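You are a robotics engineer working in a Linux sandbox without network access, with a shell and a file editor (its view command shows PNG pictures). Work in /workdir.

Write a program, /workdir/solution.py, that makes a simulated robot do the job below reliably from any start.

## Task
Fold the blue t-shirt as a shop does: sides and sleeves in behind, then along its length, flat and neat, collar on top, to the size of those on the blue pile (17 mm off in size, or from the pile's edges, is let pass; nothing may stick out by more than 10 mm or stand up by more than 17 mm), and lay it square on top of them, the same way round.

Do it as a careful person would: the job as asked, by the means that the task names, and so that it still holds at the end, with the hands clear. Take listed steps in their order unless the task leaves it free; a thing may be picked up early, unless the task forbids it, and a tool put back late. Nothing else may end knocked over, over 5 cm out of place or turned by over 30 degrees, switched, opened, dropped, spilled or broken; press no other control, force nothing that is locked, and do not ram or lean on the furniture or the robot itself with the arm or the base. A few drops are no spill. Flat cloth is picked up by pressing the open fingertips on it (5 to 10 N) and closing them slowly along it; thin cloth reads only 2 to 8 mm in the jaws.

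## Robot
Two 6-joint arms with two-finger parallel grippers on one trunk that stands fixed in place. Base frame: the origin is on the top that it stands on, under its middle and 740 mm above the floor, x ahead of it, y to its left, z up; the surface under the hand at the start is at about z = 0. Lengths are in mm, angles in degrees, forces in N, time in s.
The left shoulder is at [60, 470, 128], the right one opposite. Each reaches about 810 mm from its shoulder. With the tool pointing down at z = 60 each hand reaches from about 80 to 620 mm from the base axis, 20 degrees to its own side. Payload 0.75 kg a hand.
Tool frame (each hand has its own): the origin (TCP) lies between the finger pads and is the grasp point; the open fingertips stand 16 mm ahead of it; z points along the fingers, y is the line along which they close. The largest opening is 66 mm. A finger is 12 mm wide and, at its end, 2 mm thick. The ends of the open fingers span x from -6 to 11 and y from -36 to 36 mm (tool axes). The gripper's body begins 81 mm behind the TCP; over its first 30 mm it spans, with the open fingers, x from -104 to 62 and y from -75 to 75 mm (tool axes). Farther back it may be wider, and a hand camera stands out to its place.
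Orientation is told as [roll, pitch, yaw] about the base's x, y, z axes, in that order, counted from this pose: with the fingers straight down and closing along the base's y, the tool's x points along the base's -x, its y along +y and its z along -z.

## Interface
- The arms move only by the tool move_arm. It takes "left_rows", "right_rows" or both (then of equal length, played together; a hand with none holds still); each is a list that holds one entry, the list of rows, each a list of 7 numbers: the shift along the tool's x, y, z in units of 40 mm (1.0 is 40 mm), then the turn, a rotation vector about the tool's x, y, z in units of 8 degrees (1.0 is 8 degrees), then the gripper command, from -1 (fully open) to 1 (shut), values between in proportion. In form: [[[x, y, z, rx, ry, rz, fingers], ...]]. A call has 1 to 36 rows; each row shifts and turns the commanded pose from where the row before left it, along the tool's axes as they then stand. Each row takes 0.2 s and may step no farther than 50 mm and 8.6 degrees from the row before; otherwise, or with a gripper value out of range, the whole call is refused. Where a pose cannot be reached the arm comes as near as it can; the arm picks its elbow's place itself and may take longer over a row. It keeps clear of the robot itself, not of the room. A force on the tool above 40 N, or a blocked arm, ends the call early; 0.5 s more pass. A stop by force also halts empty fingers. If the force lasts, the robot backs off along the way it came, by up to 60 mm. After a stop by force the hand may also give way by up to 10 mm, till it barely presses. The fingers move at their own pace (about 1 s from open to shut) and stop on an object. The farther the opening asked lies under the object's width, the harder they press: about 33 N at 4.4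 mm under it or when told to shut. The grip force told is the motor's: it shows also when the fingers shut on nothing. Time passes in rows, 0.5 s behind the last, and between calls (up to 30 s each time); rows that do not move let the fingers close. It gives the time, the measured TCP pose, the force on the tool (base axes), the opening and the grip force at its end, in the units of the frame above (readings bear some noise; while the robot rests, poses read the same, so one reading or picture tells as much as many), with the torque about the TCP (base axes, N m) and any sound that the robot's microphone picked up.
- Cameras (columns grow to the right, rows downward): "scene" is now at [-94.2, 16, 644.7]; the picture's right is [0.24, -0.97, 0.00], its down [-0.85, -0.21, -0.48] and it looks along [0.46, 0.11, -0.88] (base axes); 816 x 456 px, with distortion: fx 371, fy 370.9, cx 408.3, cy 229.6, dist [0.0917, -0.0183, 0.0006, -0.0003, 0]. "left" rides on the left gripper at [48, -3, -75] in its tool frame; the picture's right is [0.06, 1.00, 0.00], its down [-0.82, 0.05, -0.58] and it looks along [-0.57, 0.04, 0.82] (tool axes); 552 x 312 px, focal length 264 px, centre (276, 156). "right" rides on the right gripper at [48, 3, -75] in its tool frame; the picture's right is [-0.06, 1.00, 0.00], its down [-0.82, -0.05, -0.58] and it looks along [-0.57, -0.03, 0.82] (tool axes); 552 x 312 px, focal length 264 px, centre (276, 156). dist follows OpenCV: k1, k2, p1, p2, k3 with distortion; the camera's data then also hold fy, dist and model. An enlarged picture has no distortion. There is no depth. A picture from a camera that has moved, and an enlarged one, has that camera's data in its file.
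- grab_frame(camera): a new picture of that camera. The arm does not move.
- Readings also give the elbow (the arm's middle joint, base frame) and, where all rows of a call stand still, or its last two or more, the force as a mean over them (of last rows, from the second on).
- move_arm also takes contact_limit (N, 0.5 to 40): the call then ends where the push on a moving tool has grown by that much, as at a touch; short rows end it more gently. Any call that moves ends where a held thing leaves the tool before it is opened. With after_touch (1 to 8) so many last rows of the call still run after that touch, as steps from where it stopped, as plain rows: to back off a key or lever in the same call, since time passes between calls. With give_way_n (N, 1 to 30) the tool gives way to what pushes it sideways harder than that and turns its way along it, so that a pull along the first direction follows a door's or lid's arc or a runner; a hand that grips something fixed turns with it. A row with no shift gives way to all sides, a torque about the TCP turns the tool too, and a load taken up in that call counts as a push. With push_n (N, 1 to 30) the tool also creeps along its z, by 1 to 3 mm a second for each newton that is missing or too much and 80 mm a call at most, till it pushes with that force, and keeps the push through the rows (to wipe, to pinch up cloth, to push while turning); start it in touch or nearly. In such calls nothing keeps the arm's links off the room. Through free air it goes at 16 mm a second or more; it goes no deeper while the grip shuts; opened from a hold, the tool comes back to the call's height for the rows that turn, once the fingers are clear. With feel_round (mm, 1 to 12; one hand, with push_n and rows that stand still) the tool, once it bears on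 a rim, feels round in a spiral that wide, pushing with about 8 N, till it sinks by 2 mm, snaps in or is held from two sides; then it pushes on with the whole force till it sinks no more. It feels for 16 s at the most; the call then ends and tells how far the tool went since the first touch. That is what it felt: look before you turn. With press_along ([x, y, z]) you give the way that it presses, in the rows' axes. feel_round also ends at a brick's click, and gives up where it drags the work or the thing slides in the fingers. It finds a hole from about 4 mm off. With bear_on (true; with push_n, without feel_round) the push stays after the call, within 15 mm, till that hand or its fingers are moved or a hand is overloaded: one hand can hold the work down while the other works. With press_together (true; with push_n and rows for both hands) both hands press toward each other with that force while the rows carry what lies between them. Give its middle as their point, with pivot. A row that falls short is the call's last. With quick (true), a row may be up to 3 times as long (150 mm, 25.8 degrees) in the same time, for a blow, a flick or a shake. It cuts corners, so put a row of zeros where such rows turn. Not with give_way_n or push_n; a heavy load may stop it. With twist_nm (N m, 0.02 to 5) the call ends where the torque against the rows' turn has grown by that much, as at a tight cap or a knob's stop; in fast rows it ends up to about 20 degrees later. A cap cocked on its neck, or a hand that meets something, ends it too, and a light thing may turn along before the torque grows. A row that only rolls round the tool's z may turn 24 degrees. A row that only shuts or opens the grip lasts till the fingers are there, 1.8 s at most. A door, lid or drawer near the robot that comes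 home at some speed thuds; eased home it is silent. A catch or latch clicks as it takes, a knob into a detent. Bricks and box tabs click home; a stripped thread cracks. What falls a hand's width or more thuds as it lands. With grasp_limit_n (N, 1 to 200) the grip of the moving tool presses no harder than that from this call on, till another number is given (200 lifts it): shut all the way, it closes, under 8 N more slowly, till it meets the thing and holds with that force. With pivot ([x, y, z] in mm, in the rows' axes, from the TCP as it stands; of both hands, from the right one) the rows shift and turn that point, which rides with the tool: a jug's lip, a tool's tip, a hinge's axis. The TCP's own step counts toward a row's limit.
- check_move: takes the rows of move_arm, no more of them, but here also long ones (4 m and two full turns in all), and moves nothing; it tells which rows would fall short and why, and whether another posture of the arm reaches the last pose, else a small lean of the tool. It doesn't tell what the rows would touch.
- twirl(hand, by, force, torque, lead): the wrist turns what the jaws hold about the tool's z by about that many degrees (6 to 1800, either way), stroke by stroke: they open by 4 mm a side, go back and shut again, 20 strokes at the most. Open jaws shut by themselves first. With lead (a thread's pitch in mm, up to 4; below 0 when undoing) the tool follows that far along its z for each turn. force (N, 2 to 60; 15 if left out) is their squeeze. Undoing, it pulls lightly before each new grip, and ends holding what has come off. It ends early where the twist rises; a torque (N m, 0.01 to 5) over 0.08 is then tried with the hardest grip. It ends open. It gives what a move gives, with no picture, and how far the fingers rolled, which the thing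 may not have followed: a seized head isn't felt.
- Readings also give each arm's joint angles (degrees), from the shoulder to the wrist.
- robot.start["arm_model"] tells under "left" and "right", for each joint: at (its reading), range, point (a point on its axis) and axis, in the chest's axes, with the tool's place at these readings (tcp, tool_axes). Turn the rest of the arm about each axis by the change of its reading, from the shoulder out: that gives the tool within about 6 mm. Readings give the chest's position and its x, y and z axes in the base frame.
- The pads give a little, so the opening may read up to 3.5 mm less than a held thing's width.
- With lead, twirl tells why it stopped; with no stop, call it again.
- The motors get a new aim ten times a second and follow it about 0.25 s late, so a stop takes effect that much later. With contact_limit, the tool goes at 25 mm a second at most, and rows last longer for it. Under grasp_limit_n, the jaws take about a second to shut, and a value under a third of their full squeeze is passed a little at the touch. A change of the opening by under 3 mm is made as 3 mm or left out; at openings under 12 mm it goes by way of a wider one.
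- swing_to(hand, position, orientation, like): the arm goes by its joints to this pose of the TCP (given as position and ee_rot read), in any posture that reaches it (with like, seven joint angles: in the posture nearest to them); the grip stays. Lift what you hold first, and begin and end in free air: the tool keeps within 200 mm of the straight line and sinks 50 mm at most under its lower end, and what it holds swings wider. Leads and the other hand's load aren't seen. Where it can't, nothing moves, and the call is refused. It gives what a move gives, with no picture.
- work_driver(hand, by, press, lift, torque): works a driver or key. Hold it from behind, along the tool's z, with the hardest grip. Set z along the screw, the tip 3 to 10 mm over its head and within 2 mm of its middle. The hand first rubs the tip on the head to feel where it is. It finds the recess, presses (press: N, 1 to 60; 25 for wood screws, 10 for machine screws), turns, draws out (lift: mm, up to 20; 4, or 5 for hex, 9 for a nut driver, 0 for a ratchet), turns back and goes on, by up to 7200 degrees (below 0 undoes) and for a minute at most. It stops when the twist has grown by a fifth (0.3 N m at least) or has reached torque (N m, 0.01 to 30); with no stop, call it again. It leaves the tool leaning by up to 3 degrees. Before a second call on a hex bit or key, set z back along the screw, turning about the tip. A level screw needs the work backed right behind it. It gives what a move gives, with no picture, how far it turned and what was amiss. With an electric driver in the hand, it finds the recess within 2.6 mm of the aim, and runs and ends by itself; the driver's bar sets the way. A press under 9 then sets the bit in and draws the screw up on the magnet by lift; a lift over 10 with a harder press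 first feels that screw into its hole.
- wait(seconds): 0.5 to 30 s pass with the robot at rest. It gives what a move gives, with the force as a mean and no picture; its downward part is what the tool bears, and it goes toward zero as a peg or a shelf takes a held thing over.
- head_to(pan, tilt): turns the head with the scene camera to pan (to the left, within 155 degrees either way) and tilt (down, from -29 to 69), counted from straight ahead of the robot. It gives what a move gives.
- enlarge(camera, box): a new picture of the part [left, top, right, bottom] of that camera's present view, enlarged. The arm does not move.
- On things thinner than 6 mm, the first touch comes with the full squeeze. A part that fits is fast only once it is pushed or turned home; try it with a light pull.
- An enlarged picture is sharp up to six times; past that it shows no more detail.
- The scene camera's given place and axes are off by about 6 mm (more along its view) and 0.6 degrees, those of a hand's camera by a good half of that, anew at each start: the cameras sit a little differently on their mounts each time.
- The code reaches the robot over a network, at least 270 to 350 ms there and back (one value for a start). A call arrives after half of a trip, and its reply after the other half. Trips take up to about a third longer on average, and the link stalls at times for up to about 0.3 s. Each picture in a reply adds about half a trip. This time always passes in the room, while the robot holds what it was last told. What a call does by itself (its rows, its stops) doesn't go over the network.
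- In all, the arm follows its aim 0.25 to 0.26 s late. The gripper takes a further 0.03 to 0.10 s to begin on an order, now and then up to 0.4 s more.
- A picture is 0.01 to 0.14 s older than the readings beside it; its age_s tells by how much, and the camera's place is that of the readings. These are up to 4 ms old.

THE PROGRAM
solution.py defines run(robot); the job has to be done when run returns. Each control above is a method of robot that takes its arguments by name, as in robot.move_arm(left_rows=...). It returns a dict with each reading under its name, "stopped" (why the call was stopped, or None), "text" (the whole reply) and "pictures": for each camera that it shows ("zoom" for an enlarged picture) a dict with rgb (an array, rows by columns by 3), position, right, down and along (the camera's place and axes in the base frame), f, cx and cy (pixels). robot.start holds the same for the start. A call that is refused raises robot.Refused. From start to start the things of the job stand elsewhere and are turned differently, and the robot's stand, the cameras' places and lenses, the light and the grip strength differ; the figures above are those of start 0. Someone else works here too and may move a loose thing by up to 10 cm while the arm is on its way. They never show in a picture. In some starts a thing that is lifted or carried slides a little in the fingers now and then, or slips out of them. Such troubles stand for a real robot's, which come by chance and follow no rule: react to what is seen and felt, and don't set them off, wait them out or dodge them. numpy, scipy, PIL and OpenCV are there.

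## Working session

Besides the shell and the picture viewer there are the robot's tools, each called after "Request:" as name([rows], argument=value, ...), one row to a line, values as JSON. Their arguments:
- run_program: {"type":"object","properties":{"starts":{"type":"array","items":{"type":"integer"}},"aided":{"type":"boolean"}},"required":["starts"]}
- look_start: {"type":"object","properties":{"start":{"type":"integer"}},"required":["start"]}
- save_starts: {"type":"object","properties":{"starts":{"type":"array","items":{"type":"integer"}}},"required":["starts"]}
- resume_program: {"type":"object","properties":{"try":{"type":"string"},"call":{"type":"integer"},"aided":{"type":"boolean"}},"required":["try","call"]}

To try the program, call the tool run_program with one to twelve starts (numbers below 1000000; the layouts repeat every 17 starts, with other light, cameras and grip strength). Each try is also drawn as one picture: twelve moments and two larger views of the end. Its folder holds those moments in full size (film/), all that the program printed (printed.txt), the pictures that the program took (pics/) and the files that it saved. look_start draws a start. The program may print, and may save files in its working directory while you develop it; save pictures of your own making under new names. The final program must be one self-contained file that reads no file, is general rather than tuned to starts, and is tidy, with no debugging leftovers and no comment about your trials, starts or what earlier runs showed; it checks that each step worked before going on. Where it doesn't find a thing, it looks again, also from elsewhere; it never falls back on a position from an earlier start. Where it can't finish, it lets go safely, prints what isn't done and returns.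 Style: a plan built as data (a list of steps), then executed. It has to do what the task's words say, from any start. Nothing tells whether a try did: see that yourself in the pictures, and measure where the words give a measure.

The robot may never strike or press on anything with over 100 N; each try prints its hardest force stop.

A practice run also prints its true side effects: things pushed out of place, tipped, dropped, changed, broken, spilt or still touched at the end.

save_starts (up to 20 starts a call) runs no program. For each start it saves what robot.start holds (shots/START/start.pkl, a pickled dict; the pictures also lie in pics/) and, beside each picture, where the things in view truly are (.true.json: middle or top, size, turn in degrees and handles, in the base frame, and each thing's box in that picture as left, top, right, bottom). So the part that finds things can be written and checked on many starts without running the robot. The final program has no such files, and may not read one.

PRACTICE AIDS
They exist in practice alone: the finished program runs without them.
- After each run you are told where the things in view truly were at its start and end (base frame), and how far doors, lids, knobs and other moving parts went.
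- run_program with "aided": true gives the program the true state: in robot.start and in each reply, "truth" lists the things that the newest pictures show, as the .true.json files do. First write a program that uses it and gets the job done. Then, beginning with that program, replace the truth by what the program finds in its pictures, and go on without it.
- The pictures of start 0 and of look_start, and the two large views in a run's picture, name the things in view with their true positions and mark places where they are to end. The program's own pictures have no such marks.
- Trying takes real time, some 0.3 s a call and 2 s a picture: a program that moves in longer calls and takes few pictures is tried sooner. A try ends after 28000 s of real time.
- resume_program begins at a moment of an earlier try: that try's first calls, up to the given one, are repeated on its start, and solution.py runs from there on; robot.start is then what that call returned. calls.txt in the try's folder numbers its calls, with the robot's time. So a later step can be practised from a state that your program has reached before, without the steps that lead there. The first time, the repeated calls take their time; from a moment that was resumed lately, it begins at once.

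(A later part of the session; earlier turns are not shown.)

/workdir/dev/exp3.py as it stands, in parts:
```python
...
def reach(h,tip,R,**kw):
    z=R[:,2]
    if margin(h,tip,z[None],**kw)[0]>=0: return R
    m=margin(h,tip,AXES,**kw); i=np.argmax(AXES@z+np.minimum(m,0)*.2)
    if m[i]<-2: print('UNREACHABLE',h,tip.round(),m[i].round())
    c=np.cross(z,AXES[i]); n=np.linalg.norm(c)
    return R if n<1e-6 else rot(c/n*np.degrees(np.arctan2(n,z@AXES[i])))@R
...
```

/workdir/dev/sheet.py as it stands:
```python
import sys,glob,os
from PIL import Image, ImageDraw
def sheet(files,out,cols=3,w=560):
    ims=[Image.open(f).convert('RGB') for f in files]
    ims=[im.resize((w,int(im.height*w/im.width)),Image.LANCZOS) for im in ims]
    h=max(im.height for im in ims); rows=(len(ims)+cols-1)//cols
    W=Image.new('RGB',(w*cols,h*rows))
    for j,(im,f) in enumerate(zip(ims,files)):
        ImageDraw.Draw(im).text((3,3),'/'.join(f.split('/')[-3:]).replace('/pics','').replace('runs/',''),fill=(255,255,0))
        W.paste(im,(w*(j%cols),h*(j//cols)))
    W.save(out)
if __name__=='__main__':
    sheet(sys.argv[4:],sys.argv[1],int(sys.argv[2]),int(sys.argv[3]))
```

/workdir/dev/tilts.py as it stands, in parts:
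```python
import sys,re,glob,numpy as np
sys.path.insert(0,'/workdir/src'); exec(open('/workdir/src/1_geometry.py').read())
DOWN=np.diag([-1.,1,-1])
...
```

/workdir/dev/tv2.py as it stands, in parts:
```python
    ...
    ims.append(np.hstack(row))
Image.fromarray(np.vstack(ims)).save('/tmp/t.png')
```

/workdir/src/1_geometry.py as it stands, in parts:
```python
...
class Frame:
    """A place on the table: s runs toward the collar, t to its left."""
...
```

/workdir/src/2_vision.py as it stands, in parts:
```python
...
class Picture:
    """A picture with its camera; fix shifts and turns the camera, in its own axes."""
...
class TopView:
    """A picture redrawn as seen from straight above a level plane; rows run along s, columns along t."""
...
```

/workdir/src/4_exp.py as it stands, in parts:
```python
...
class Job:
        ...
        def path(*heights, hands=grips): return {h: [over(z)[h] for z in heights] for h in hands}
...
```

Request:
run_program(starts=[0,1,2,3,4,5,7,8,9,10,14,16], aided=true)

```text
start 0: the program ran to its end; ended at 132 s after 83 calls; force stops 0; side effects: none; picture: runs/009_start0/film.png
truly, at the start (base frame, mm): blue t-shirt middle [290.0, 169.0, 2.0], its own corners (two of the hem, then the upper outer ends) [[40.0, 306.0, 2.0], [80.0, -24.0, 2.0], [434.0, -68.0, 3.0], [374.0, 433.0, 3.0]], the middle of its top edge [491.0, 193.0, 2.0], 100% lying open; folded blue t-shirt middle [136.0, -213.0, 31.0], turned -72.0 degrees; folded blue t-shirt middle [150.0, -214.0, 10.0], turned -74.0 degrees
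truly, at the end (base frame, mm): blue t-shirt middle [209.0, -198.0, 47.0], its own corners (two of the hem, then the upper outer ends) [[266.0, -156.0, 15.0], [277.0, -235.0, 25.0], [275.0, -167.0, 22.0], [270.0, -157.0, 22.0]], the middle of its top edge [312.0, -183.0, 2.0], 28% lying open; folded blue t-shirt middle [135.0, -213.0, 31.0], turned -72.0 degrees; folded blue t-shirt middle [150.0, -214.0, 10.0], turned -74.0 degrees
0 64 44 A
w l3.6/20 r3.3/21
strip: o=[126.8, 100.0] yaw=-3.1 L=441 w0=184 w1=192 out=3 skew=-10
w l6.0/29 r6.0/21
short 100 aside 0
w r4.8/20

start 1: the program ran to its end; ended at 100 s after 62 calls; force stops 0; side effects: none; picture: runs/009_start1/film.png
truly, at the start (base frame, mm): blue t-shirt middle [291.0, 87.0, 2.0], its own corners (two of the hem, then the upper outer ends) [[37.0, 216.0, 2.0], [87.0, -113.0, 2.0], [443.0, -145.0, 3.0], [366.0, 354.0, 3.0]], the middle of its top edge [492.0, 118.0, 2.0], 100% lying open; folded blue t-shirt middle [253.0, -287.0, 31.0], turned -92.0 degrees; folded blue t-shirt middle [263.0, -297.0, 10.0], turned -94.0 degrees
truly, at the end (base frame, mm): blue t-shirt middle [240.0, -295.0, 55.0], its own corners (two of the hem, then the upper outer ends) [[322.0, -267.0, 52.0], [281.0, -360.0, 50.0], [315.0, -313.0, 47.0], [296.0, -301.0, 56.0]], the middle of its top edge [365.0, -289.0, 43.0], 31% lying open; folded blue t-shirt middle [252.0, -287.0, 31.0], turned -92.0 degrees; folded blue t-shirt middle [263.0, -297.0, 10.0], turned -94.0 degrees
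1 64 44 B
w l3.1/31 r3.4/29
strip: o=[126.0, 85.3] yaw=0.4 L=442 w0=192 w1=185 out=3 skew=-9
w l7.0/24 r5.5/30
short 0 aside 15

start 2: the program ran to its end; ended at 141 s after 84 calls; force stops 0; side effects: none; picture: runs/009_start2/film.png
truly, at the start (base frame, mm): blue t-shirt middle [279.0, 216.0, 2.0], its own corners (two of the hem, then the upper outer ends) [[16.0, 328.0, 2.0], [90.0, 3.0, 2.0], [446.0, -5.0, 3.0], [335.0, 488.0, 3.0]], the middle of its top edge [477.0, 261.0, 2.0], 100% lying open; folded blue t-shirt middle [182.0, -240.0, 31.0], turned -83.0 degrees; folded blue t-shirt middle [196.0, -242.0, 10.0], turned -86.0 degrees
truly, at the end (base frame, mm): blue t-shirt middle [195.0, -240.0, 54.0], its own corners (two of the hem, then the upper outer ends) [[282.0, -157.0, 48.0], [312.0, -313.0, 32.0], [248.0, -209.0, 51.0], [256.0, -218.0, 47.0]], the middle of its top edge [290.0, -237.0, 66.0], 27% lying open; folded blue t-shirt middle [180.0, -240.0, 31.0], turned -83.0 degrees; folded blue t-shirt middle [195.0, -242.0, 10.0], turned -86.0 degrees
2 52 30 A
w l3.3/20 r3.3/21
strip: o=[122.0, 95.0] yaw=-0.7 L=443 w0=190 w1=200 out=2 skew=-15
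w l5.9/21 r6.3/20
short 30 aside 0
w r4.3/21

start 3: the program ran to its end; ended at 153 s after 99 calls; force stops 0; side effects: none; picture: runs/009_start3/film.png
truly, at the start (base frame, mm): blue t-shirt middle [299.0, 110.0, 2.0], its own corners (two of the hem, then the upper outer ends) [[81.0, 295.0, 2.0], [55.0, -37.0, 2.0], [394.0, -150.0, 3.0], [433.0, 353.0, 3.0]], the middle of its top edge [501.0, 95.0, 2.0], 100% lying open; folded blue t-shirt middle [108.0, -236.0, 31.0], turned -94.0 degrees; folded blue t-shirt middle [117.0, -249.0, 10.0], turned -97.0 degrees
truly, at the end (base frame, mm): blue t-shirt middle [165.0, -244.0, 50.0], its own corners (two of the hem, then the upper outer ends) [[241.0, -201.0, 27.0], [239.0, -285.0, 18.0], [230.0, -205.0, 50.0], [224.0, -245.0, 45.0]], the middle of its top edge [261.0, -245.0, 3.0], 27% lying open
3 64 30 B
w l3.0/31 r3.0/32
strip: o=[122.3, 91.5] yaw=0.4 L=440 w0=185 w1=195 out=3 skew=-11
w l6.7/28 r7.0/23
short 65 aside 0
w r0.0/0 > r0.0/0 > r0.0/0

start 4: the program ran to its end; ended at 104 s after 64 calls; force stops 0; side effects: none; picture: runs/009_start4/film.png
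truly, at the start (base frame, mm): blue t-shirt middle [276.0, 220.0, 2.0], its own corners (two of the hem, then the upper outer ends) [[2.0, 301.0, 2.0], [112.0, -14.0, 2.0], [467.0, 20.0, 3.0], [301.0, 496.0, 3.0]], the middle of its top edge [467.0, 287.0, 2.0], 100% lying open; folded blue t-shirt middle [192.0, -231.0, 31.0], turned -89.0 degrees; folded blue t-shirt middle [203.0, -239.0, 10.0], turned -92.0 degrees
truly, at the end (base frame, mm): blue t-shirt middle [169.0, -252.0, 51.0], its own corners (two of the hem, then the upper outer ends) [[265.0, -174.0, 52.0], [219.0, -348.0, 15.0], [259.0, -254.0, 45.0], [224.0, -203.0, 60.0]], the middle of its top edge [289.0, -251.0, 43.0], 31% lying open; folded blue t-shirt middle [192.0, -231.0, 31.0], turned -89.0 degrees; folded blue t-shirt middle [203.0, -239.0, 10.0], turned -92.0 degrees
4 64 44 A
w l3.2/29 r3.2/29
strip: o=[120.5, 97.3] yaw=-1.3 L=446 w0=204 w1=204 out=3 skew=-20
w l6.4/23 r5.8/26
short 0 aside 0

start 5: the program ran to its end; ended at 134 s after 84 calls; force stops 0; side effects: club tee is still touched; picture: runs/009_start5/film.png
truly, at the start (base frame, mm): blue t-shirt middle [277.0, 122.0, 2.0], its own corners (two of the hem, then the upper outer ends) [[9.0, 220.0, 2.0], [98.0, -101.0, 2.0], [455.0, -91.0, 3.0], [320.0, 395.0, 3.0]], the middle of its top edge [472.0, 176.0, 2.0], 100% lying open; folded blue t-shirt middle [168.0, -257.0, 31.0], turned -114.0 degrees; folded blue t-shirt middle [173.0, -264.0, 10.0], turned -117.0 degrees
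truly, at the end (base frame, mm): blue t-shirt middle [196.0, -275.0, 52.0], its own corners (two of the hem, then the upper outer ends) [[261.0, -248.0, 46.0], [210.0, -339.0, 43.0], [209.0, -390.0, 12.0], [268.0, -247.0, 45.0]], the middle of its top edge [300.0, -305.0, 17.0], 32% lying open; folded blue t-shirt middle [168.0, -257.0, 31.0], turned -114.0 degrees; folded blue t-shirt middle [173.0, -264.0, 10.0], turned -117.0 degrees
5 52 44 B
w l4.8/5 r6.2/7
strip: o=[123.5, 75.9] yaw=3.2 L=443 w0=184 w1=221 out=4 skew=6
w l6.9/12 r6.7/6
short 0 aside 5
w r6.0/17

start 7: the program ran to its end; ended at 116 s after 63 calls; force stops 0; side effects: none; picture: runs/009_start7/film.png
truly, at the start (base frame, mm): blue t-shirt middle [289.0, 208.0, 2.0], its own corners (two of the hem, then the upper outer ends) [[24.0, 313.0, 2.0], [105.0, -10.0, 2.0], [462.0, -9.0, 3.0], [339.0, 480.0, 3.0]], the middle of its top edge [486.0, 257.0, 2.0], 100% lying open; folded blue t-shirt middle [250.0, -201.0, 31.0], turned -82.0 degrees; folded blue t-shirt middle [264.0, -202.0, 10.0], turned -85.0 degrees
truly, at the end (base frame, mm): blue t-shirt middle [240.0, -225.0, 51.0], its own corners (two of the hem, then the upper outer ends) [[302.0, -185.0, 49.0], [307.0, -300.0, 41.0], [348.0, -251.0, 43.0], [298.0, -219.0, 57.0]], the middle of its top edge [359.0, -182.0, 43.0], 33% lying open; folded blue t-shirt middle [250.0, -201.0, 31.0], turned -82.0 degrees; folded blue t-shirt middle [264.0, -202.0, 10.0], turned -85.0 degrees
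7 64 30 A
w l3.2/20 r3.8/21
strip: o=[118.6, 76.3] yaw=1.1 L=437 w0=197 w1=189 out=3 skew=-12
w l6.1/26 r6.4/25
short 0 aside 0

start 8: the program ran to its end; ended at 152 s after 99 calls; force stops 0; side effects: none; picture: runs/009_start8/film.png
truly, at the start (base frame, mm): blue t-shirt middle [306.0, 121.0, 2.0], its own corners (two of the hem, then the upper outer ends) [[73.0, 286.0, 2.0], [76.0, -47.0, 2.0], [423.0, -130.0, 3.0], [419.0, 374.0, 3.0]], the middle of its top edge [509.0, 123.0, 2.0], 100% lying open; folded blue t-shirt middle [169.0, -247.0, 31.0], turned -92.0 degrees; folded blue t-shirt middle [180.0, -257.0, 10.0], turned -94.0 degrees
truly, at the end (base frame, mm): blue t-shirt middle [189.0, -262.0, 57.0], its own corners (two of the hem, then the upper outer ends) [[266.0, -161.0, 49.0], [273.0, -326.0, 36.0], [277.0, -243.0, 43.0], [217.0, -256.0, 48.0]], the middle of its top edge [296.0, -262.0, 35.0], 28% lying open
8 64 30 B
w l3.0/4 r4.5/6
strip: o=[120.3, 98.2] yaw=-0.9 L=443 w0=209 w1=177 out=3 skew=-17
w l6.7/12 r6.9/10
short 30 aside 0
w r0.0/12 > r0.0/12 > r0.0/12

start 9: the program ran to its end; ended at 134 s after 83 calls; force stops 0; side effects: none; picture: runs/009_start9/film.png
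truly, at the start (base frame, mm): blue t-shirt middle [286.0, 111.0, 2.0], its own corners (two of the hem, then the upper outer ends) [[18.0, 209.0, 2.0], [107.0, -112.0, 2.0], [464.0, -102.0, 3.0], [329.0, 384.0, 3.0]], the middle of its top edge [481.0, 165.0, 2.0], 100% lying open; folded blue t-shirt middle [201.0, -236.0, 31.0], turned -113.0 degrees; folded blue t-shirt middle [206.0, -242.0, 10.0], turned -115.0 degrees
truly, at the end (base frame, mm): blue t-shirt middle [176.0, -231.0, 52.0], its own corners (two of the hem, then the upper outer ends) [[280.0, -216.0, 51.0], [218.0, -348.0, 29.0], [240.0, -249.0, 47.0], [238.0, -234.0, 47.0]], the middle of its top edge [284.0, -278.0, 43.0], 31% lying open; folded blue t-shirt middle [201.0, -235.0, 31.0], turned -112.0 degrees; folded blue t-shirt middle [206.0, -242.0, 10.0], turned -115.0 degrees
9 52 44 A
w l4.2/5 r3.8/9
strip: o=[123.9, 89.3] yaw=0.6 L=442 w0=198 w1=198 out=3 skew=-5
w l7.5/13 r7.5/14
short 0 aside 0
w r4.5/25

start 10: the program ran to its end; ended at 106 s after 62 calls; force stops 0; side effects: none; picture: runs/009_start10/film.png
truly, at the start (base frame, mm): blue t-shirt middle [284.0, 219.0, 2.0], its own corners (two of the hem, then the upper outer ends) [[12.0, 307.0, 2.0], [114.0, -10.0, 2.0], [470.0, 14.0, 3.0], [316.0, 494.0, 3.0]], the middle of its top edge [477.0, 281.0, 2.0], 100% lying open; folded blue t-shirt middle [212.0, -159.0, 31.0], turned -76.0 degrees; folded blue t-shirt middle [226.0, -158.0, 10.0], turned -79.0 degrees
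truly, at the end (base frame, mm): blue t-shirt middle [209.0, -178.0, 51.0], its own corners (two of the hem, then the upper outer ends) [[274.0, -119.0, 51.0], [304.0, -219.0, 50.0], [260.0, -147.0, 48.0], [290.0, -119.0, 48.0]], the middle of its top edge [331.0, -197.0, 41.0], 32% lying open; folded blue t-shirt middle [212.0, -159.0, 31.0], turned -76.0 degrees; folded blue t-shirt middle [226.0, -158.0, 10.0], turned -79.0 degrees
10 64 44 B
w l3.4/31 r3.4/27
strip: o=[125.3, 90.4] yaw=0.1 L=442 w0=192 w1=206 out=4 skew=-1
w l5.9/25 r6.4/26
short 0 aside 0

start 14: the program ran to its end; ended at 159 s after 85 calls; force stops 0; side effects: none; picture: runs/009_start14/film.png
truly, at the start (base frame, mm): blue t-shirt middle [276.0, 171.0, 2.0], its own corners (two of the hem, then the upper outer ends) [[-4.0, 226.0, 2.0], [134.0, -77.0, 2.0], [485.0, -11.0, 3.0], [275.0, 448.0, 3.0]], the middle of its top edge [460.0, 255.0, 2.0], 100% lying open
truly, at the end (base frame, mm): blue t-shirt middle [207.0, -196.0, 44.0], its own corners (two of the hem, then the upper outer ends) [[313.0, -91.0, 6.0], [334.0, -210.0, 2.0], [227.0, -176.0, 39.0], [199.0, -253.0, 63.0]], the middle of its top edge [247.0, -246.0, 17.0], 25% lying open; folded blue t-shirt middle [87.0, -184.0, 31.0], turned -91.0 degrees; folded blue t-shirt middle [99.0, -194.0, 10.0], turned -94.0 degrees
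14 64 30 A
w l3.2/20 r3.5/21
strip: o=[196.0, 149.1] yaw=-11.1 L=381 w0=168 w1=194 out=7 skew=40
w l6.9/18 r8.3/20
short 65 aside 0
w r6.9/19

start 16: the program ran to its end; ended at 128 s after 81 calls; force stops 0; side effects: none; picture: runs/009_start16/film.png
truly, at the start (base frame, mm): blue t-shirt middle [248.0, 188.0, 2.0], its own corners (two of the hem, then the upper outer ends) [[-29.0, 258.0, 2.0], [94.0, -52.0, 2.0], [447.0, -4.0, 3.0], [261.0, 465.0, 3.0]], the middle of its top edge [436.0, 263.0, 2.0], 100% lying open; folded blue t-shirt middle [72.0, -223.0, 31.0], turned -72.0 degrees; folded blue t-shirt middle [85.0, -224.0, 10.0], turned -74.0 degrees
truly, at the end (base frame, mm): blue t-shirt middle [199.0, -185.0, 32.0], its own corners (two of the hem, then the upper outer ends) [[258.0, -140.0, 5.0], [299.0, -254.0, 5.0], [268.0, -153.0, 6.0], [259.0, -161.0, 3.0]], the middle of its top edge [308.0, -163.0, 2.0], 29% lying open; folded blue t-shirt middle [71.0, -223.0, 31.0], turned -72.0 degrees; folded blue t-shirt middle [84.0, -224.0, 10.0], turned -74.0 degrees
16 52 30 B
w l3.5/26 r3.8/10
strip: o=[126.9, 86.2] yaw=-0.5 L=444 w0=188 w1=189 out=3 skew=1
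w l6.1/16 r7.0/16
short 170 aside 0
w r4.8/11
```

```bash
cd /workdir; cat > dev/ends.py <<'EOF'
"""ends.py run idx starts... : top views in the pile's frame; idx = index of zoom picture"""
import sys,glob,json,pickle,numpy as np,cv2,importlib.util,os
from PIL import Image
exec(open('/workdir/src/1_geometry.py').read()); exec(open('/workdir/src/2_vision.py').read())
PILE=[(136,-213,18),(253,-287,-2),(182,-240,7),(108,-236,-4),(192,-231,1),(168,-257,-24),(214,-211,-16),(250,-201,8),(169,-247,-2),(201,-236,-23),(212,-159,14),(134,-231,-8),(263,-305,-24),(160,-218,18),(87,-184,-1),(246,-283,27),(72,-223,18)]
def load(f):
    d=json.load(open(f[:-4]+'.json')); d['rgb']=np.array(Image.open(f).convert('RGB')); fx=os.path.dirname(f)+'/../fix.pkl'
    return Picture(d,pickle.load(open(fx,'rb')) if os.path.exists(fx) else np.zeros(6))
if __name__=='__main__':
    run,idx=sys.argv[1:3]; ims=[]; cols=int(os.environ.get('COLS',6)); c=float(os.environ.get('CELL',1.05)); far=int(os.environ.get('FAR',230))
    for s in sys.argv[3:]:
        fs=sorted(glob.glob(f'/workdir/runs/{run}_start{s}/pics/*_zoom.png')); P=PILE[int(s)%17]
        for i in idx.split(','):
            if not -len(fs)<=int(i)<len(fs): continue
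            v=TopView(load(fs[int(i)]),Frame(P[:2],P[2]),(-165,far),(-160,160),float(os.environ.get('Z',50)),c); im=v.rgb.copy()
            px=lambda s_,t_:(int((t_+160)/c),int((s_+165)/c))
            cv2.rectangle(im,px(-114.5,-94.5),px(114.5,94.5),(255,255,0),1); im=im[::-1,::-1].copy()
            cv2.putText(im,f'{s}:{i}',(4,16),0,.55,(255,255,255),2); ims.append(im)
    while len(ims)%cols: ims.append(ims[0]*0)
    Image.fromarray(np.vstack([np.hstack(ims[i:i+cols]) for i in range(0,len(ims),cols)])).save('/tmp/t.png')
EOF
python3 dev/ends.py 009 5 0 1 2 3 4 5 7 8 9 10 14 16
```

```text
(no output)
```

View /tmp/t.png

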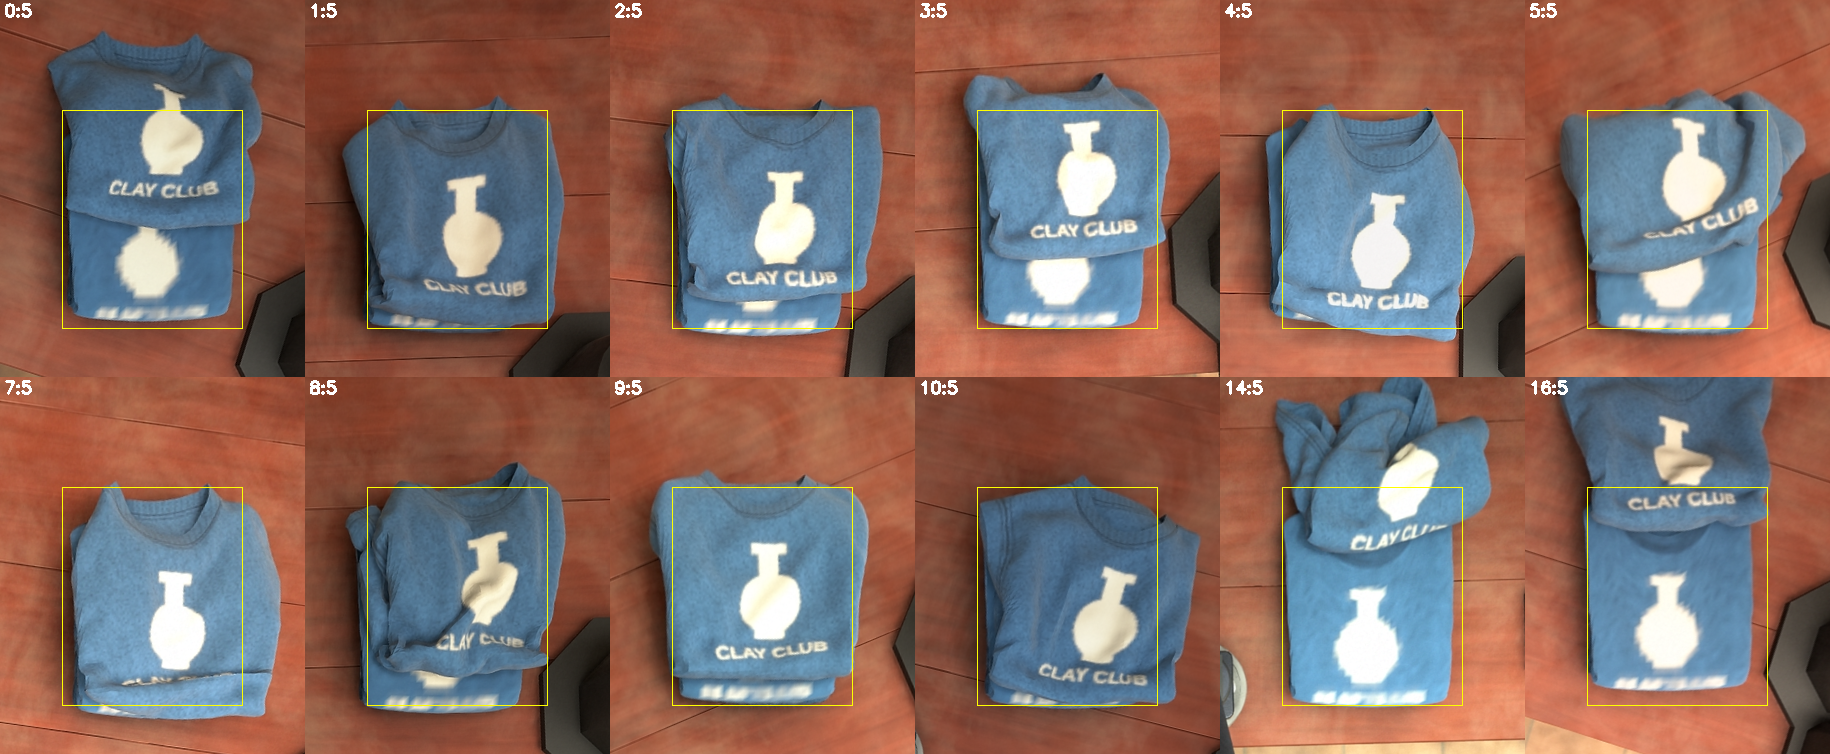

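```bash
cd /workdir; python3 dev/ends.py 009 6,7 0 2 5 9 14 16; grep -h -E "^edge|STOP|!!" runs/009_start{0,1,2,3,4,5,7,8,9,10,14,16}/log.txt | cut -c1-200
```

```text
   !! left hand out of reach, approached as far as the arm can: row 1 (row 1: the arm would meet the robot's body; short by 12.0 mm and 1.0 degrees)
edge [106.2, -2.1]
   !! right hand out of reach, approached as far as the arm can: row 2 (row 2: the arm would meet the robot's body; short by 5.0 mm and 0.0 degrees)
   !! right hand out of reach, approached as far as the arm can: row 1 (row 1: the arm would meet the robot's body; short by 14.0 mm and 0.0 degrees)
   !! right hand out of reach, approached as far as the arm can: row 1 (row 1: the arm would meet the robot's body; short by 15.0 mm and 0.0 degrees)
   !! right hand out of reach, approached as far as the arm can: row 1 (row 1: the arm would meet the robot's body; short by 15.0 mm and 0.0 degrees)
edge [3.0, -0.7]
edge [30.6, -0.4]
   !! right hand out of reach, approached as far as the arm can: row 1 (row 1: the arm would meet the robot's body; short by 6.0 mm and 1.0 degrees)
   !! right hand out of reach, approached as far as the arm can: row 1 (row 1: the arm would meet the robot's body; short by 6.0 mm and 1.0 degrees)
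   !! right hand out of reach, approached as far as the arm can: row 1 (row 1: the arm would meet the robot's body; short by 6.0 mm and 1.0 degrees)
   !! right hand out of reach, approached as far as the arm can: row 2 (row 2: the arm would meet the robot's body; short by 11.0 mm and 0.0 degrees)
edge [66.8, 1.2]
   !! right hand out of reach, approached as far as the arm can: row 7 (row 7: the arm would meet the robot's body; short by 9.0 mm and 0.0 degrees)
   !! right hand out of reach, approached as far as the arm can: row 1 (row 1: the arm would meet the robot's body; short by 16.0 mm and 0.0 degrees)
   !! right hand out of reach, approached as far as the arm can: row 1 (row 1: the arm would meet the robot's body; short by 16.0 mm and 1.0 degrees)
   !! right hand out of reach, approached as far as the arm can: row 1 (row 1: the arm would meet the robot's body; short by 8.0 mm and 0.0 degrees)
   !! right hand out of reach, approached as far as the arm can: row 1 (row 1: the arm would meet the robot's body; short by 14.0 mm and 1.0 degrees)
   !! right hand out of reach, approached as far as the arm can: row 2 (row 2: the arm would meet the robot's body; short by 0.0 mm and 0.0 degrees)
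   !! right hand out of reach, approached as far as the arm can: row 1 (row 1: the arm would meet the robot's body; short by 0.0 mm and 0.0 degrees)
   !! right hand out of reach, approached as far as the arm can: row 1 (row 1: the arm would meet the robot's body; short by 0.0 mm and 0.0 degrees)
   !! right hand out of reach, approached as far as the arm can: row 1 (row 1: the arm would meet the robot's body; short by 8.0 mm and 1.0 degrees)
   !! right hand out of reach, approached as far as the arm can: row 1 (row 1: the arm would meet the robot's body; short by 7.0 mm and 1.0 degrees)
   !! right hand out of reach, approached as far as the arm can: row 1 (row 1: the arm would meet the robot's body; short by 15.0 mm and 1.0 degrees)
   !! right hand out of reach, approached as far as the arm can: row 4 (row 4: the arm would meet the robot's body; short by 0.0 mm and 0.0 degrees)
   !! right hand out of reach, approached as far as the arm can: row 2 (row 2: the arm would meet the robot's body; short by 0.0 mm and 0.0 degrees)
   !! right hand out of reach, approached as far as the arm can: row 2 (row 2: the arm would meet the robot's body; short by 0.0 mm and 0.0 degrees)
   !! right hand out of reach, approached as far as the arm can: row 1 (row 1: the arm would meet the robot's body; short by 0.0 mm and 0.0 degrees)
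   !! right hand out of reach, approached as far as the arm can: row 1 (row 1: the arm would meet the robot's body; short by 16.0 mm and 0.0 degrees)
   !! right hand out of reach, approached as far as the arm can: row 1 (row 1: the arm would meet the robot's body; short by 10.0 mm and 1.0 degrees)
   !! right hand out of reach, approached as far as the arm can: row 1 (row 1: the arm would meet the robot's body; short by 7.0 mm and 1.0 degrees)
   !! right hand out of reach, approached as far as the arm can: row 1 (row 1: the arm would meet the robot's body; short by 13.0 mm and 1.0 degrees)
   !! right hand out of reach, approached as far as the arm can: row 1 (row 1: the arm would meet the robot's body; short by 0.0 mm and 0.0 degrees)
   !! right hand out of reach, approached as far as the arm can: row 1 (row 1: the arm would meet the robot's body; short by 0.0 mm and 0.0 degrees)
   !! right hand out of reach, approached as far as the arm can: row 2 (row 2: the arm would meet the robot's body; short by 0.0 mm and 0.0 degrees)
close n=5 t=77.0 real=548 STOP stopped in row 4 (right hand): the held thing left the tool; the commanded pose is now the measured one
   !! stopped in row 4 (right hand): the held thing left the tool; the commanded pose is now the measured one
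edge [0.9, -1.2]
   !! right hand out of reach, approached as far as the arm can: row 12 (row 12: the arm would meet the robot's body; short by 11.0 mm and 0.0 degrees)
   !! right hand out of reach, approached as far as the arm can: row 1 (row 1: the arm would meet the robot's body; short by 13.0 mm and 1.0 degrees)
   !! right hand out of reach, approached as far as the arm can: row 1 (row 1: the arm would meet the robot's body; short by 13.0 mm and 1.0 degrees)
edge [61.1, 4.3]
   !! right hand out of reach, approached as far as the arm can: row 2 (row 2: the arm would meet the robot's body; short by 9.0 mm and 0.0 degrees)
   !! right hand out of reach, approached as far as the arm can: row 1 (row 1: the arm would meet the robot's body; short by 11.0 mm and 0.0 degrees)
   !! right hand out of reach, approached as far as the arm can: row 1 (row 1: the arm would meet the robot's body; short by 11.0 mm and 0.0 degrees)
   !! right hand out of reach, approached as far as the arm can: row 1 (row 1: the arm would meet the robot's body; short by 11.0 mm and 0.0 degrees)
   !! right hand out of reach, approached as far as the arm can: row 1 (row 1: the arm would meet the robot's body; short by 16.0 mm and 0.0 degrees)
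   !! right hand out of reach, approached as far as the arm can: row 1 (row 1: the arm would meet the robot's body; short by 40.0 mm and 0.0 degrees)
edge [1.2, -1.3]
edge [30.2, -0.4]
   !! right hand out of reach, approached as far as the arm can: row 8 (row 8: the arm would meet the robot's body; short by 21.0 mm and 0.0 degrees)
   !! right hand out of reach, approached as far as the arm can: row 1 (row 1: the arm would meet the robot's body; short by 15.0 mm and 0.0 degrees)
   !! right hand out of reach, approached as far as the arm can: row 1 (row 1: the arm would meet the robot's body; short by 18.0 mm and 1.0 degrees)
   !! right hand out of reach, approached as far as the arm can: row 1 (row 1: the arm would meet the robot's body; short by 8.0 mm and 0.0 degrees)
   !! right hand out of reach, approached as far as the arm can: row 1 (row 1: the arm would meet the robot's body; short by 14.0 mm and 0.0 degrees)
   !! right hand out of reach, approached as far as the arm can: row 1 (row 1: the arm would meet the robot's body; short by 0.0 mm and 0.0 degrees)
   !! right hand out of reach, approached as far as the arm can: row 4 (row 4: the arm would meet the robot's body; short by 0.0 mm and 0.0 degrees)
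   !! right hand out of reach, approached as far as the arm can: row 1 (row 1: the arm would meet the robot's body; short by 0.0 mm and 0.0 degrees)
   !! right hand out of reach, approached as far as the arm can: row 2 (row 2: the arm would meet the robot's body; short by 0.0 mm and 0.0 degrees)
   !! right hand out of reach, approached as far as the arm can: row 1 (row 1: the arm would meet the robot's body; short by 10.0 mm and 2.0 degrees)
   !! right hand out of reach, approached as far as the arm can: row 1 (row 1: the arm would meet the robot's body; short by 6.0 mm and 1.0 degrees)
   !! right hand out of reach, approached as far as the arm can: row 1 (row 1: the arm would meet the robot's body; short by 13.0 mm and 1.0 degrees)
   !! right hand out of reach, approached as far as the arm can: row 3 (row 3: the arm would meet the robot's body; short by 0.0 mm and 0.0 degrees)
   !! right hand out of reach, approached as far as the arm can: row 1 (row 1: the arm would meet the robot's body; short by 0.0 mm and 0.0 degrees)
   !! right hand out of reach, approached as far as the arm can: row 2 (row 2: the arm would meet the robot's body; short by 0.0 mm and 0.0 degrees)
   !! right hand out of reach, approached as far as the arm can: row 2 (row 2: the arm would meet the robot's body; short by 9.0 mm and 0.0 degrees)
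   !! right hand out of reach, approached as far as the arm can: row 1 (row 1: the arm would meet the robot's body; short by 7.0 mm and 1.0 degrees)
   !! right hand out of reach, approached as far as the arm can: row 1 (row 1: the arm would meet the robot's body; short by 5.0 mm and 2.0 degrees)
   !! right hand out of reach, approached as far as the arm can: row 1 (row 1: the arm would meet the robot's body; short by 10.0 mm and 3.0 degrees)
   !! right hand out of reach, approached as far as the arm can: row 1 (row 1: the arm would meet the robot's body; short by 0.0 mm and 0.0 degrees)
   !! right hand out of reach, approached as far as the arm can: row 1 (row 1: the arm would meet the robot's body; short by 0.0 mm and 0.0 degrees)
   !! right hand out of reach, approached as far as the arm can: row 1 (row 1: the arm would meet the robot's body; short by 0.0 mm and 0.0 degrees)
   !! right hand out of reach, approached as far as the arm can: row 15 (row 15: the arm would meet the robot's body; short by 10.0 mm and 1.0 degrees)
   !! right hand out of reach, approached as far as the arm can: row 1 (row 1: the arm would meet the robot's body; short by 9.0 mm and 1.0 degrees)
   !! right hand out of reach, approached as far as the arm can: row 1 (row 1: the arm would meet the robot's body; short by 10.0 mm and 1.0 degrees)
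edge [23.2, 2.3]
edge [0.7, -1.7]
   !! left hand out of reach, approached as far as the arm can: row 10 (row 10: the arm would meet the robot's body; short by 7.0 mm and 1.0 degrees)
   !! left hand out of reach, approached as far as the arm can: row 1 (row 1: the arm would meet the robot's body; short by 7.0 mm and 2.0 degrees)
   !! left hand out of reach, approached as far as the arm can: row 1 (row 1: the arm would meet the robot's body; short by 7.0 mm and 2.0 degrees)
edge [149.1, -1.0]
   !! right hand out of reach, approached as far as the arm can: row 3 (row 3: the arm would meet the robot's body; short by 9.0 mm and 0.0 degrees)
   !! right hand out of reach, approached as far as the arm can: row 1 (row 1: the arm would meet the robot's body; short by 15.0 mm and 0.0 degrees)
   !! right hand out of reach, approached as far as the arm can: row 1 (row 1: the arm would meet the robot's body; short by 14.0 mm and 0.0 degrees)
   !! right hand out of reach, approached as far as the arm can: row 1 (row 1: the arm would meet the robot's body; short by 14.0 mm and 0.0 degrees)
edge [170.7, -1.1]
   !! right hand out of reach, approached as far as the arm can: row 2 (row 2: the arm would meet the robot's body; short by 4.0 mm and 0.0 degrees)
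   !! right hand out of reach, approached as far as the arm can: row 1 (row 1: the arm would meet the robot's body; short by 14.0 mm and 0.0 degrees)
   !! right hand out of reach, approached as far as the arm can: row 1 (row 1: the arm would meet the robot's body; short by 16.0 mm and 0.0 degrees)
   !! right hand out of reach, approached as far as the arm can: row 1 (row 1: the arm would meet the robot's body; short by 16.0 mm and 0.0 degrees)
```

View /tmp/t.png

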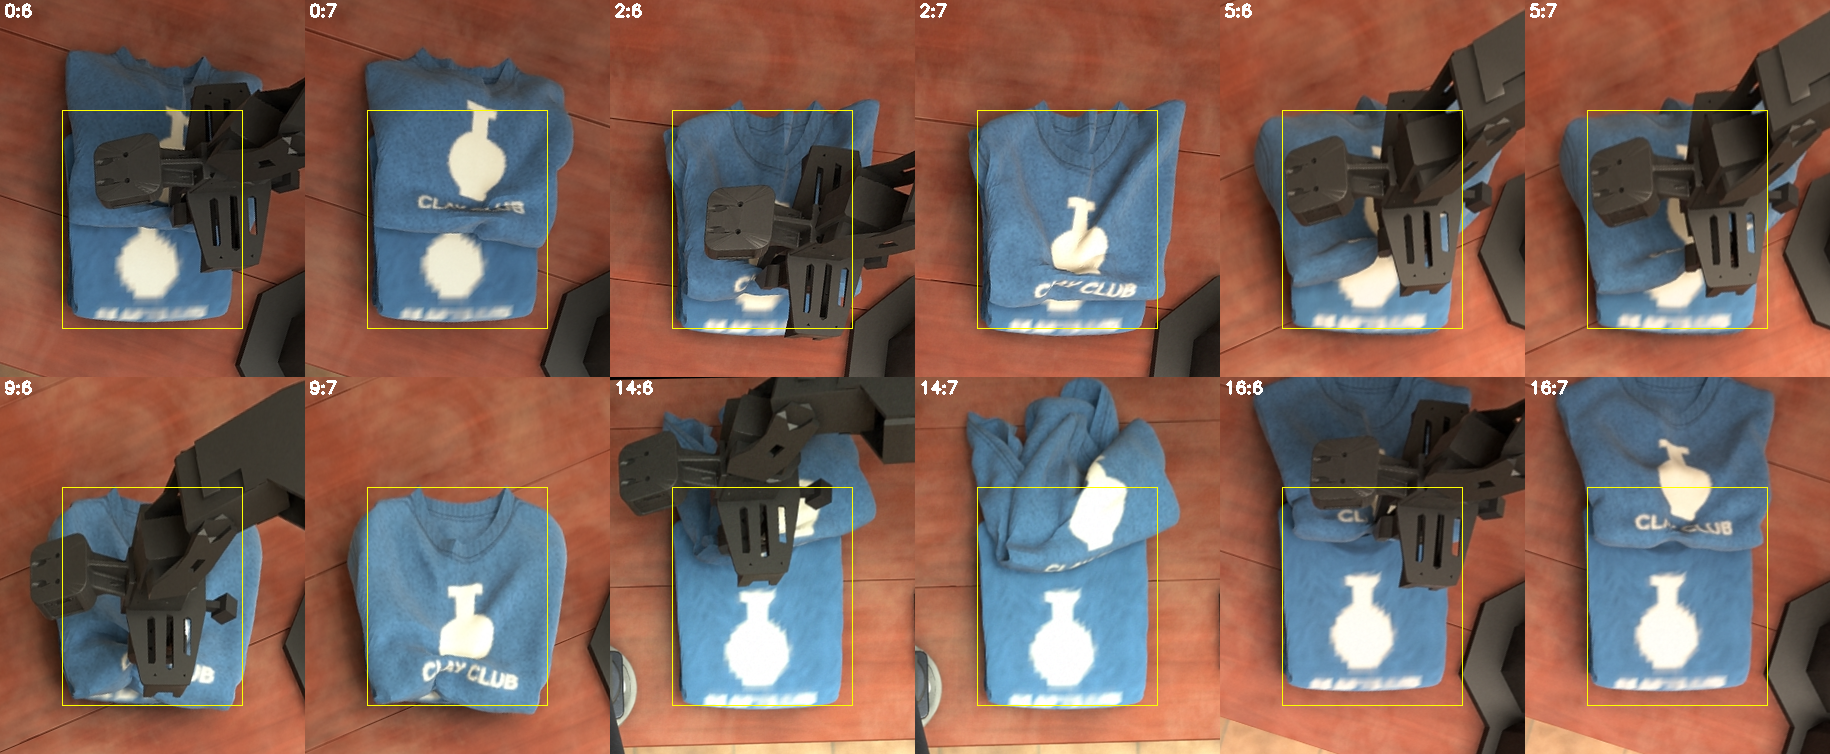

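```bash
cd /workdir; cat > dev/stuck.py <<'EOF'
import sys,glob,pickle,re,numpy as np
for d in sorted(glob.glob(f'/workdir/runs/{sys.argv[1]}_start*'),key=lambda d:int(d.split('start')[1])):
    last=None
    for name,tag,kw,r in pickle.load(open(d+'/raw.pkl','rb')):
        m=re.search(r'(\w+) hand out of reach.*',r.get('text',''))
        if m and name=='move_arm':
            h=m.group(1); p=np.round(r[h+'_position']); 
            if last is None or np.linalg.norm(p-last)>25: print(d.split('start')[1],tag,h[0],p.astype(int).tolist(),np.round(r[h+'_ee_rot']).astype(int).tolist(),np.round(r[h+'_joint angles']).astype(int).tolist(),np.round(r[h+'_elbow']).astype(int).tolist(),r[h+'_gripper_width'])
            last=p
EOF
python3 dev/stuck.py 009
```

```text
0 arrive l [156, -164, 82] [-26, -42, -71] [74, 38, 0, 73, 46, 34, -38] [124, 246, 326] 6.3
0 pull r [123, -206, 85] [1, 1, 108] [76, -9, 0, 128, 0, 61, -32] [63, -456, 434] 4.5
2 pull r [129, -239, 83] [-5, -1, 96] [77, -17, 0, 137, -5, 57, -17] [53, -498, 433] 4.3
3 over r [112, -250, 186] [0, 0, 87] [76, -24, 0, 122, 0, 83, -10] [44, -538, 426] 45.9
3 reopen r [112, -248, 238] [0, 1, 86] [77, -24, 0, 112, 0, 93, -10] [44, -537, 426] 45.9
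5 lay r [117, -290, 114] [0, -19, 66] [76, -44, 0, 150, -4, 55, 12] [21, -630, 386] 3.0
5 pull r [118, -251, 86] [-1, 0, 66] [76, -18, 0, 137, -2, 60, 11] [52, -505, 432] 5.1
8 over r [111, -259, 181] [0, 0, 90] [76, -26, 0, 124, 0, 82, -13] [41, -546, 424] 45.9
8 reopen r [108, -259, 220] [1, 1, 89] [77, -26, 0, 117, 0, 91, -12] [42, -547, 424] 46.0
9 lay r [122, -270, 84] [-1, -23, 68] [76, -38, 0, 154, -6, 41, 12] [28, -601, 402] 7.2
14 lay l [198, -156, 130] [0, -50, -90] [74, 32, 0, 76, 30, 27, -38] [119, 270, 352] 6.9
14 pull r [126, -138, 87] [4, 1, 90] [76, 3, 0, 114, 4, 64, -15] [78, -395, 424] 6.7
16 pull r [125, -203, 84] [0, 1, 109] [76, -8, 0, 128, 0, 61, -32] [64, -453, 433] 3.8
```

```bash
cd /workdir; python3 dev/sheet.py /tmp/s.png 3 600 runs/009_start0/film/0[5-9]*.png runs/009_start0/film/10*.png
```

```text
(no output)
```

View /workdir/runs/009_start5/film.png

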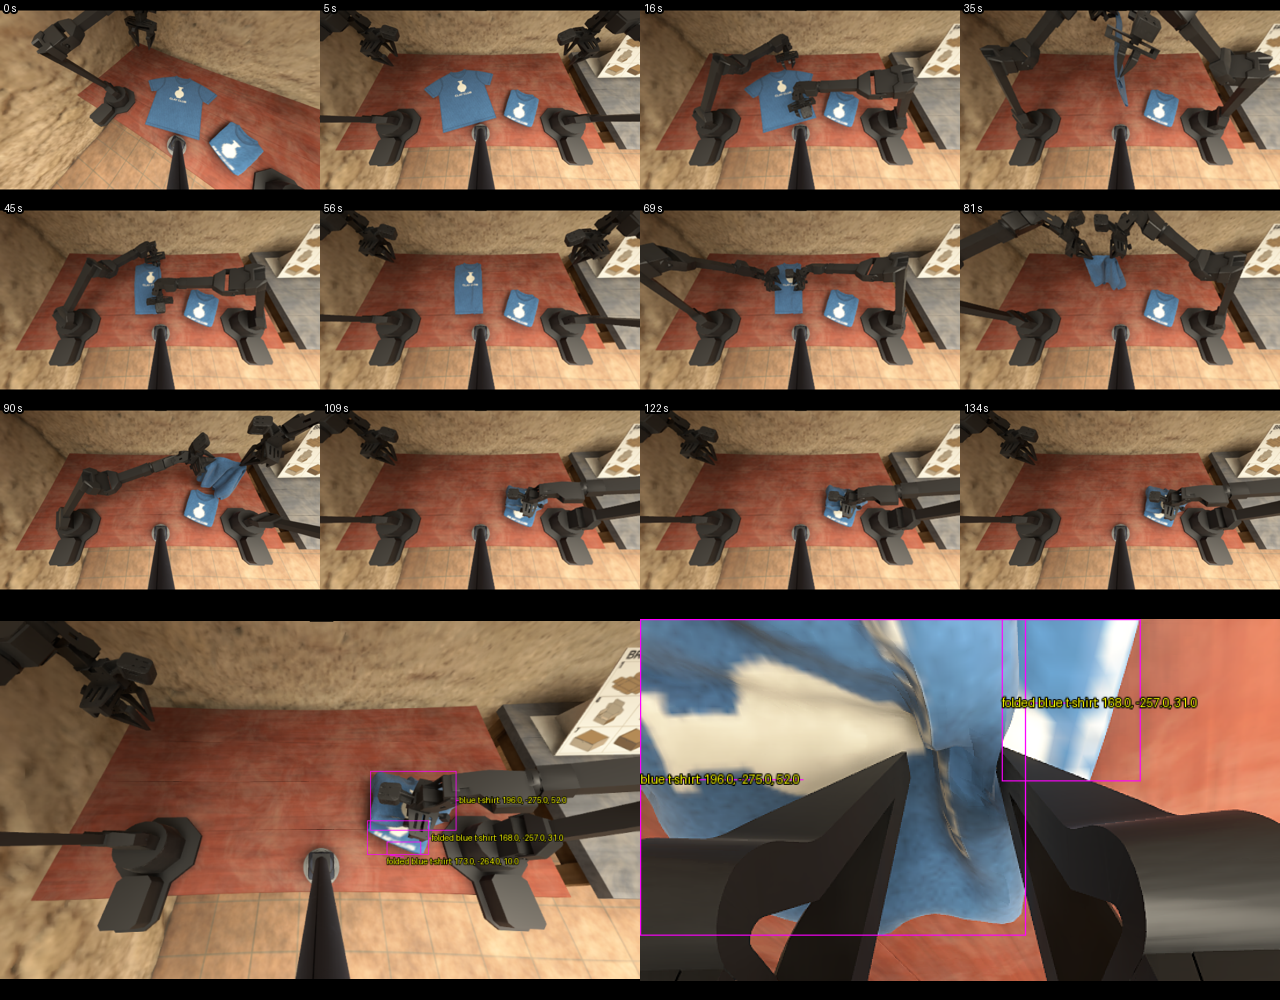

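```bash
cd /workdir; python3 - <<'EOF'
import glob
from PIL import Image, ImageDraw
ims=[]
for s in (0,1,2,3,4,5,7,8,9,10,14,16):
    f=sorted(glob.glob(f'runs/009_start{s}/pics/*_zoom.png'))[3]; im=Image.open(f).convert('RGB'); w,h=im.size
    im=im.crop((w//2-200,0,w//2+200,330)).resize((300,248)); ImageDraw.Draw(im).text((3,3),str(s),fill=(255,255,0))
    f=sorted(glob.glob(f'runs/009_start{s}/pics/*_scene.png'))[-1]; b=Image.open(f).convert('RGB').crop((430,20,730,268))
    ims.append((im,b))
W=Image.new('RGB',(1800,992))
for i,(a,b) in enumerate(ims): W.paste(a,(300*(i%6),496*(i//6))); W.paste(b,(300*(i%6),496*(i//6)+248))
W.save('/tmp/s.png')
EOF
```

```text
(no output)
```

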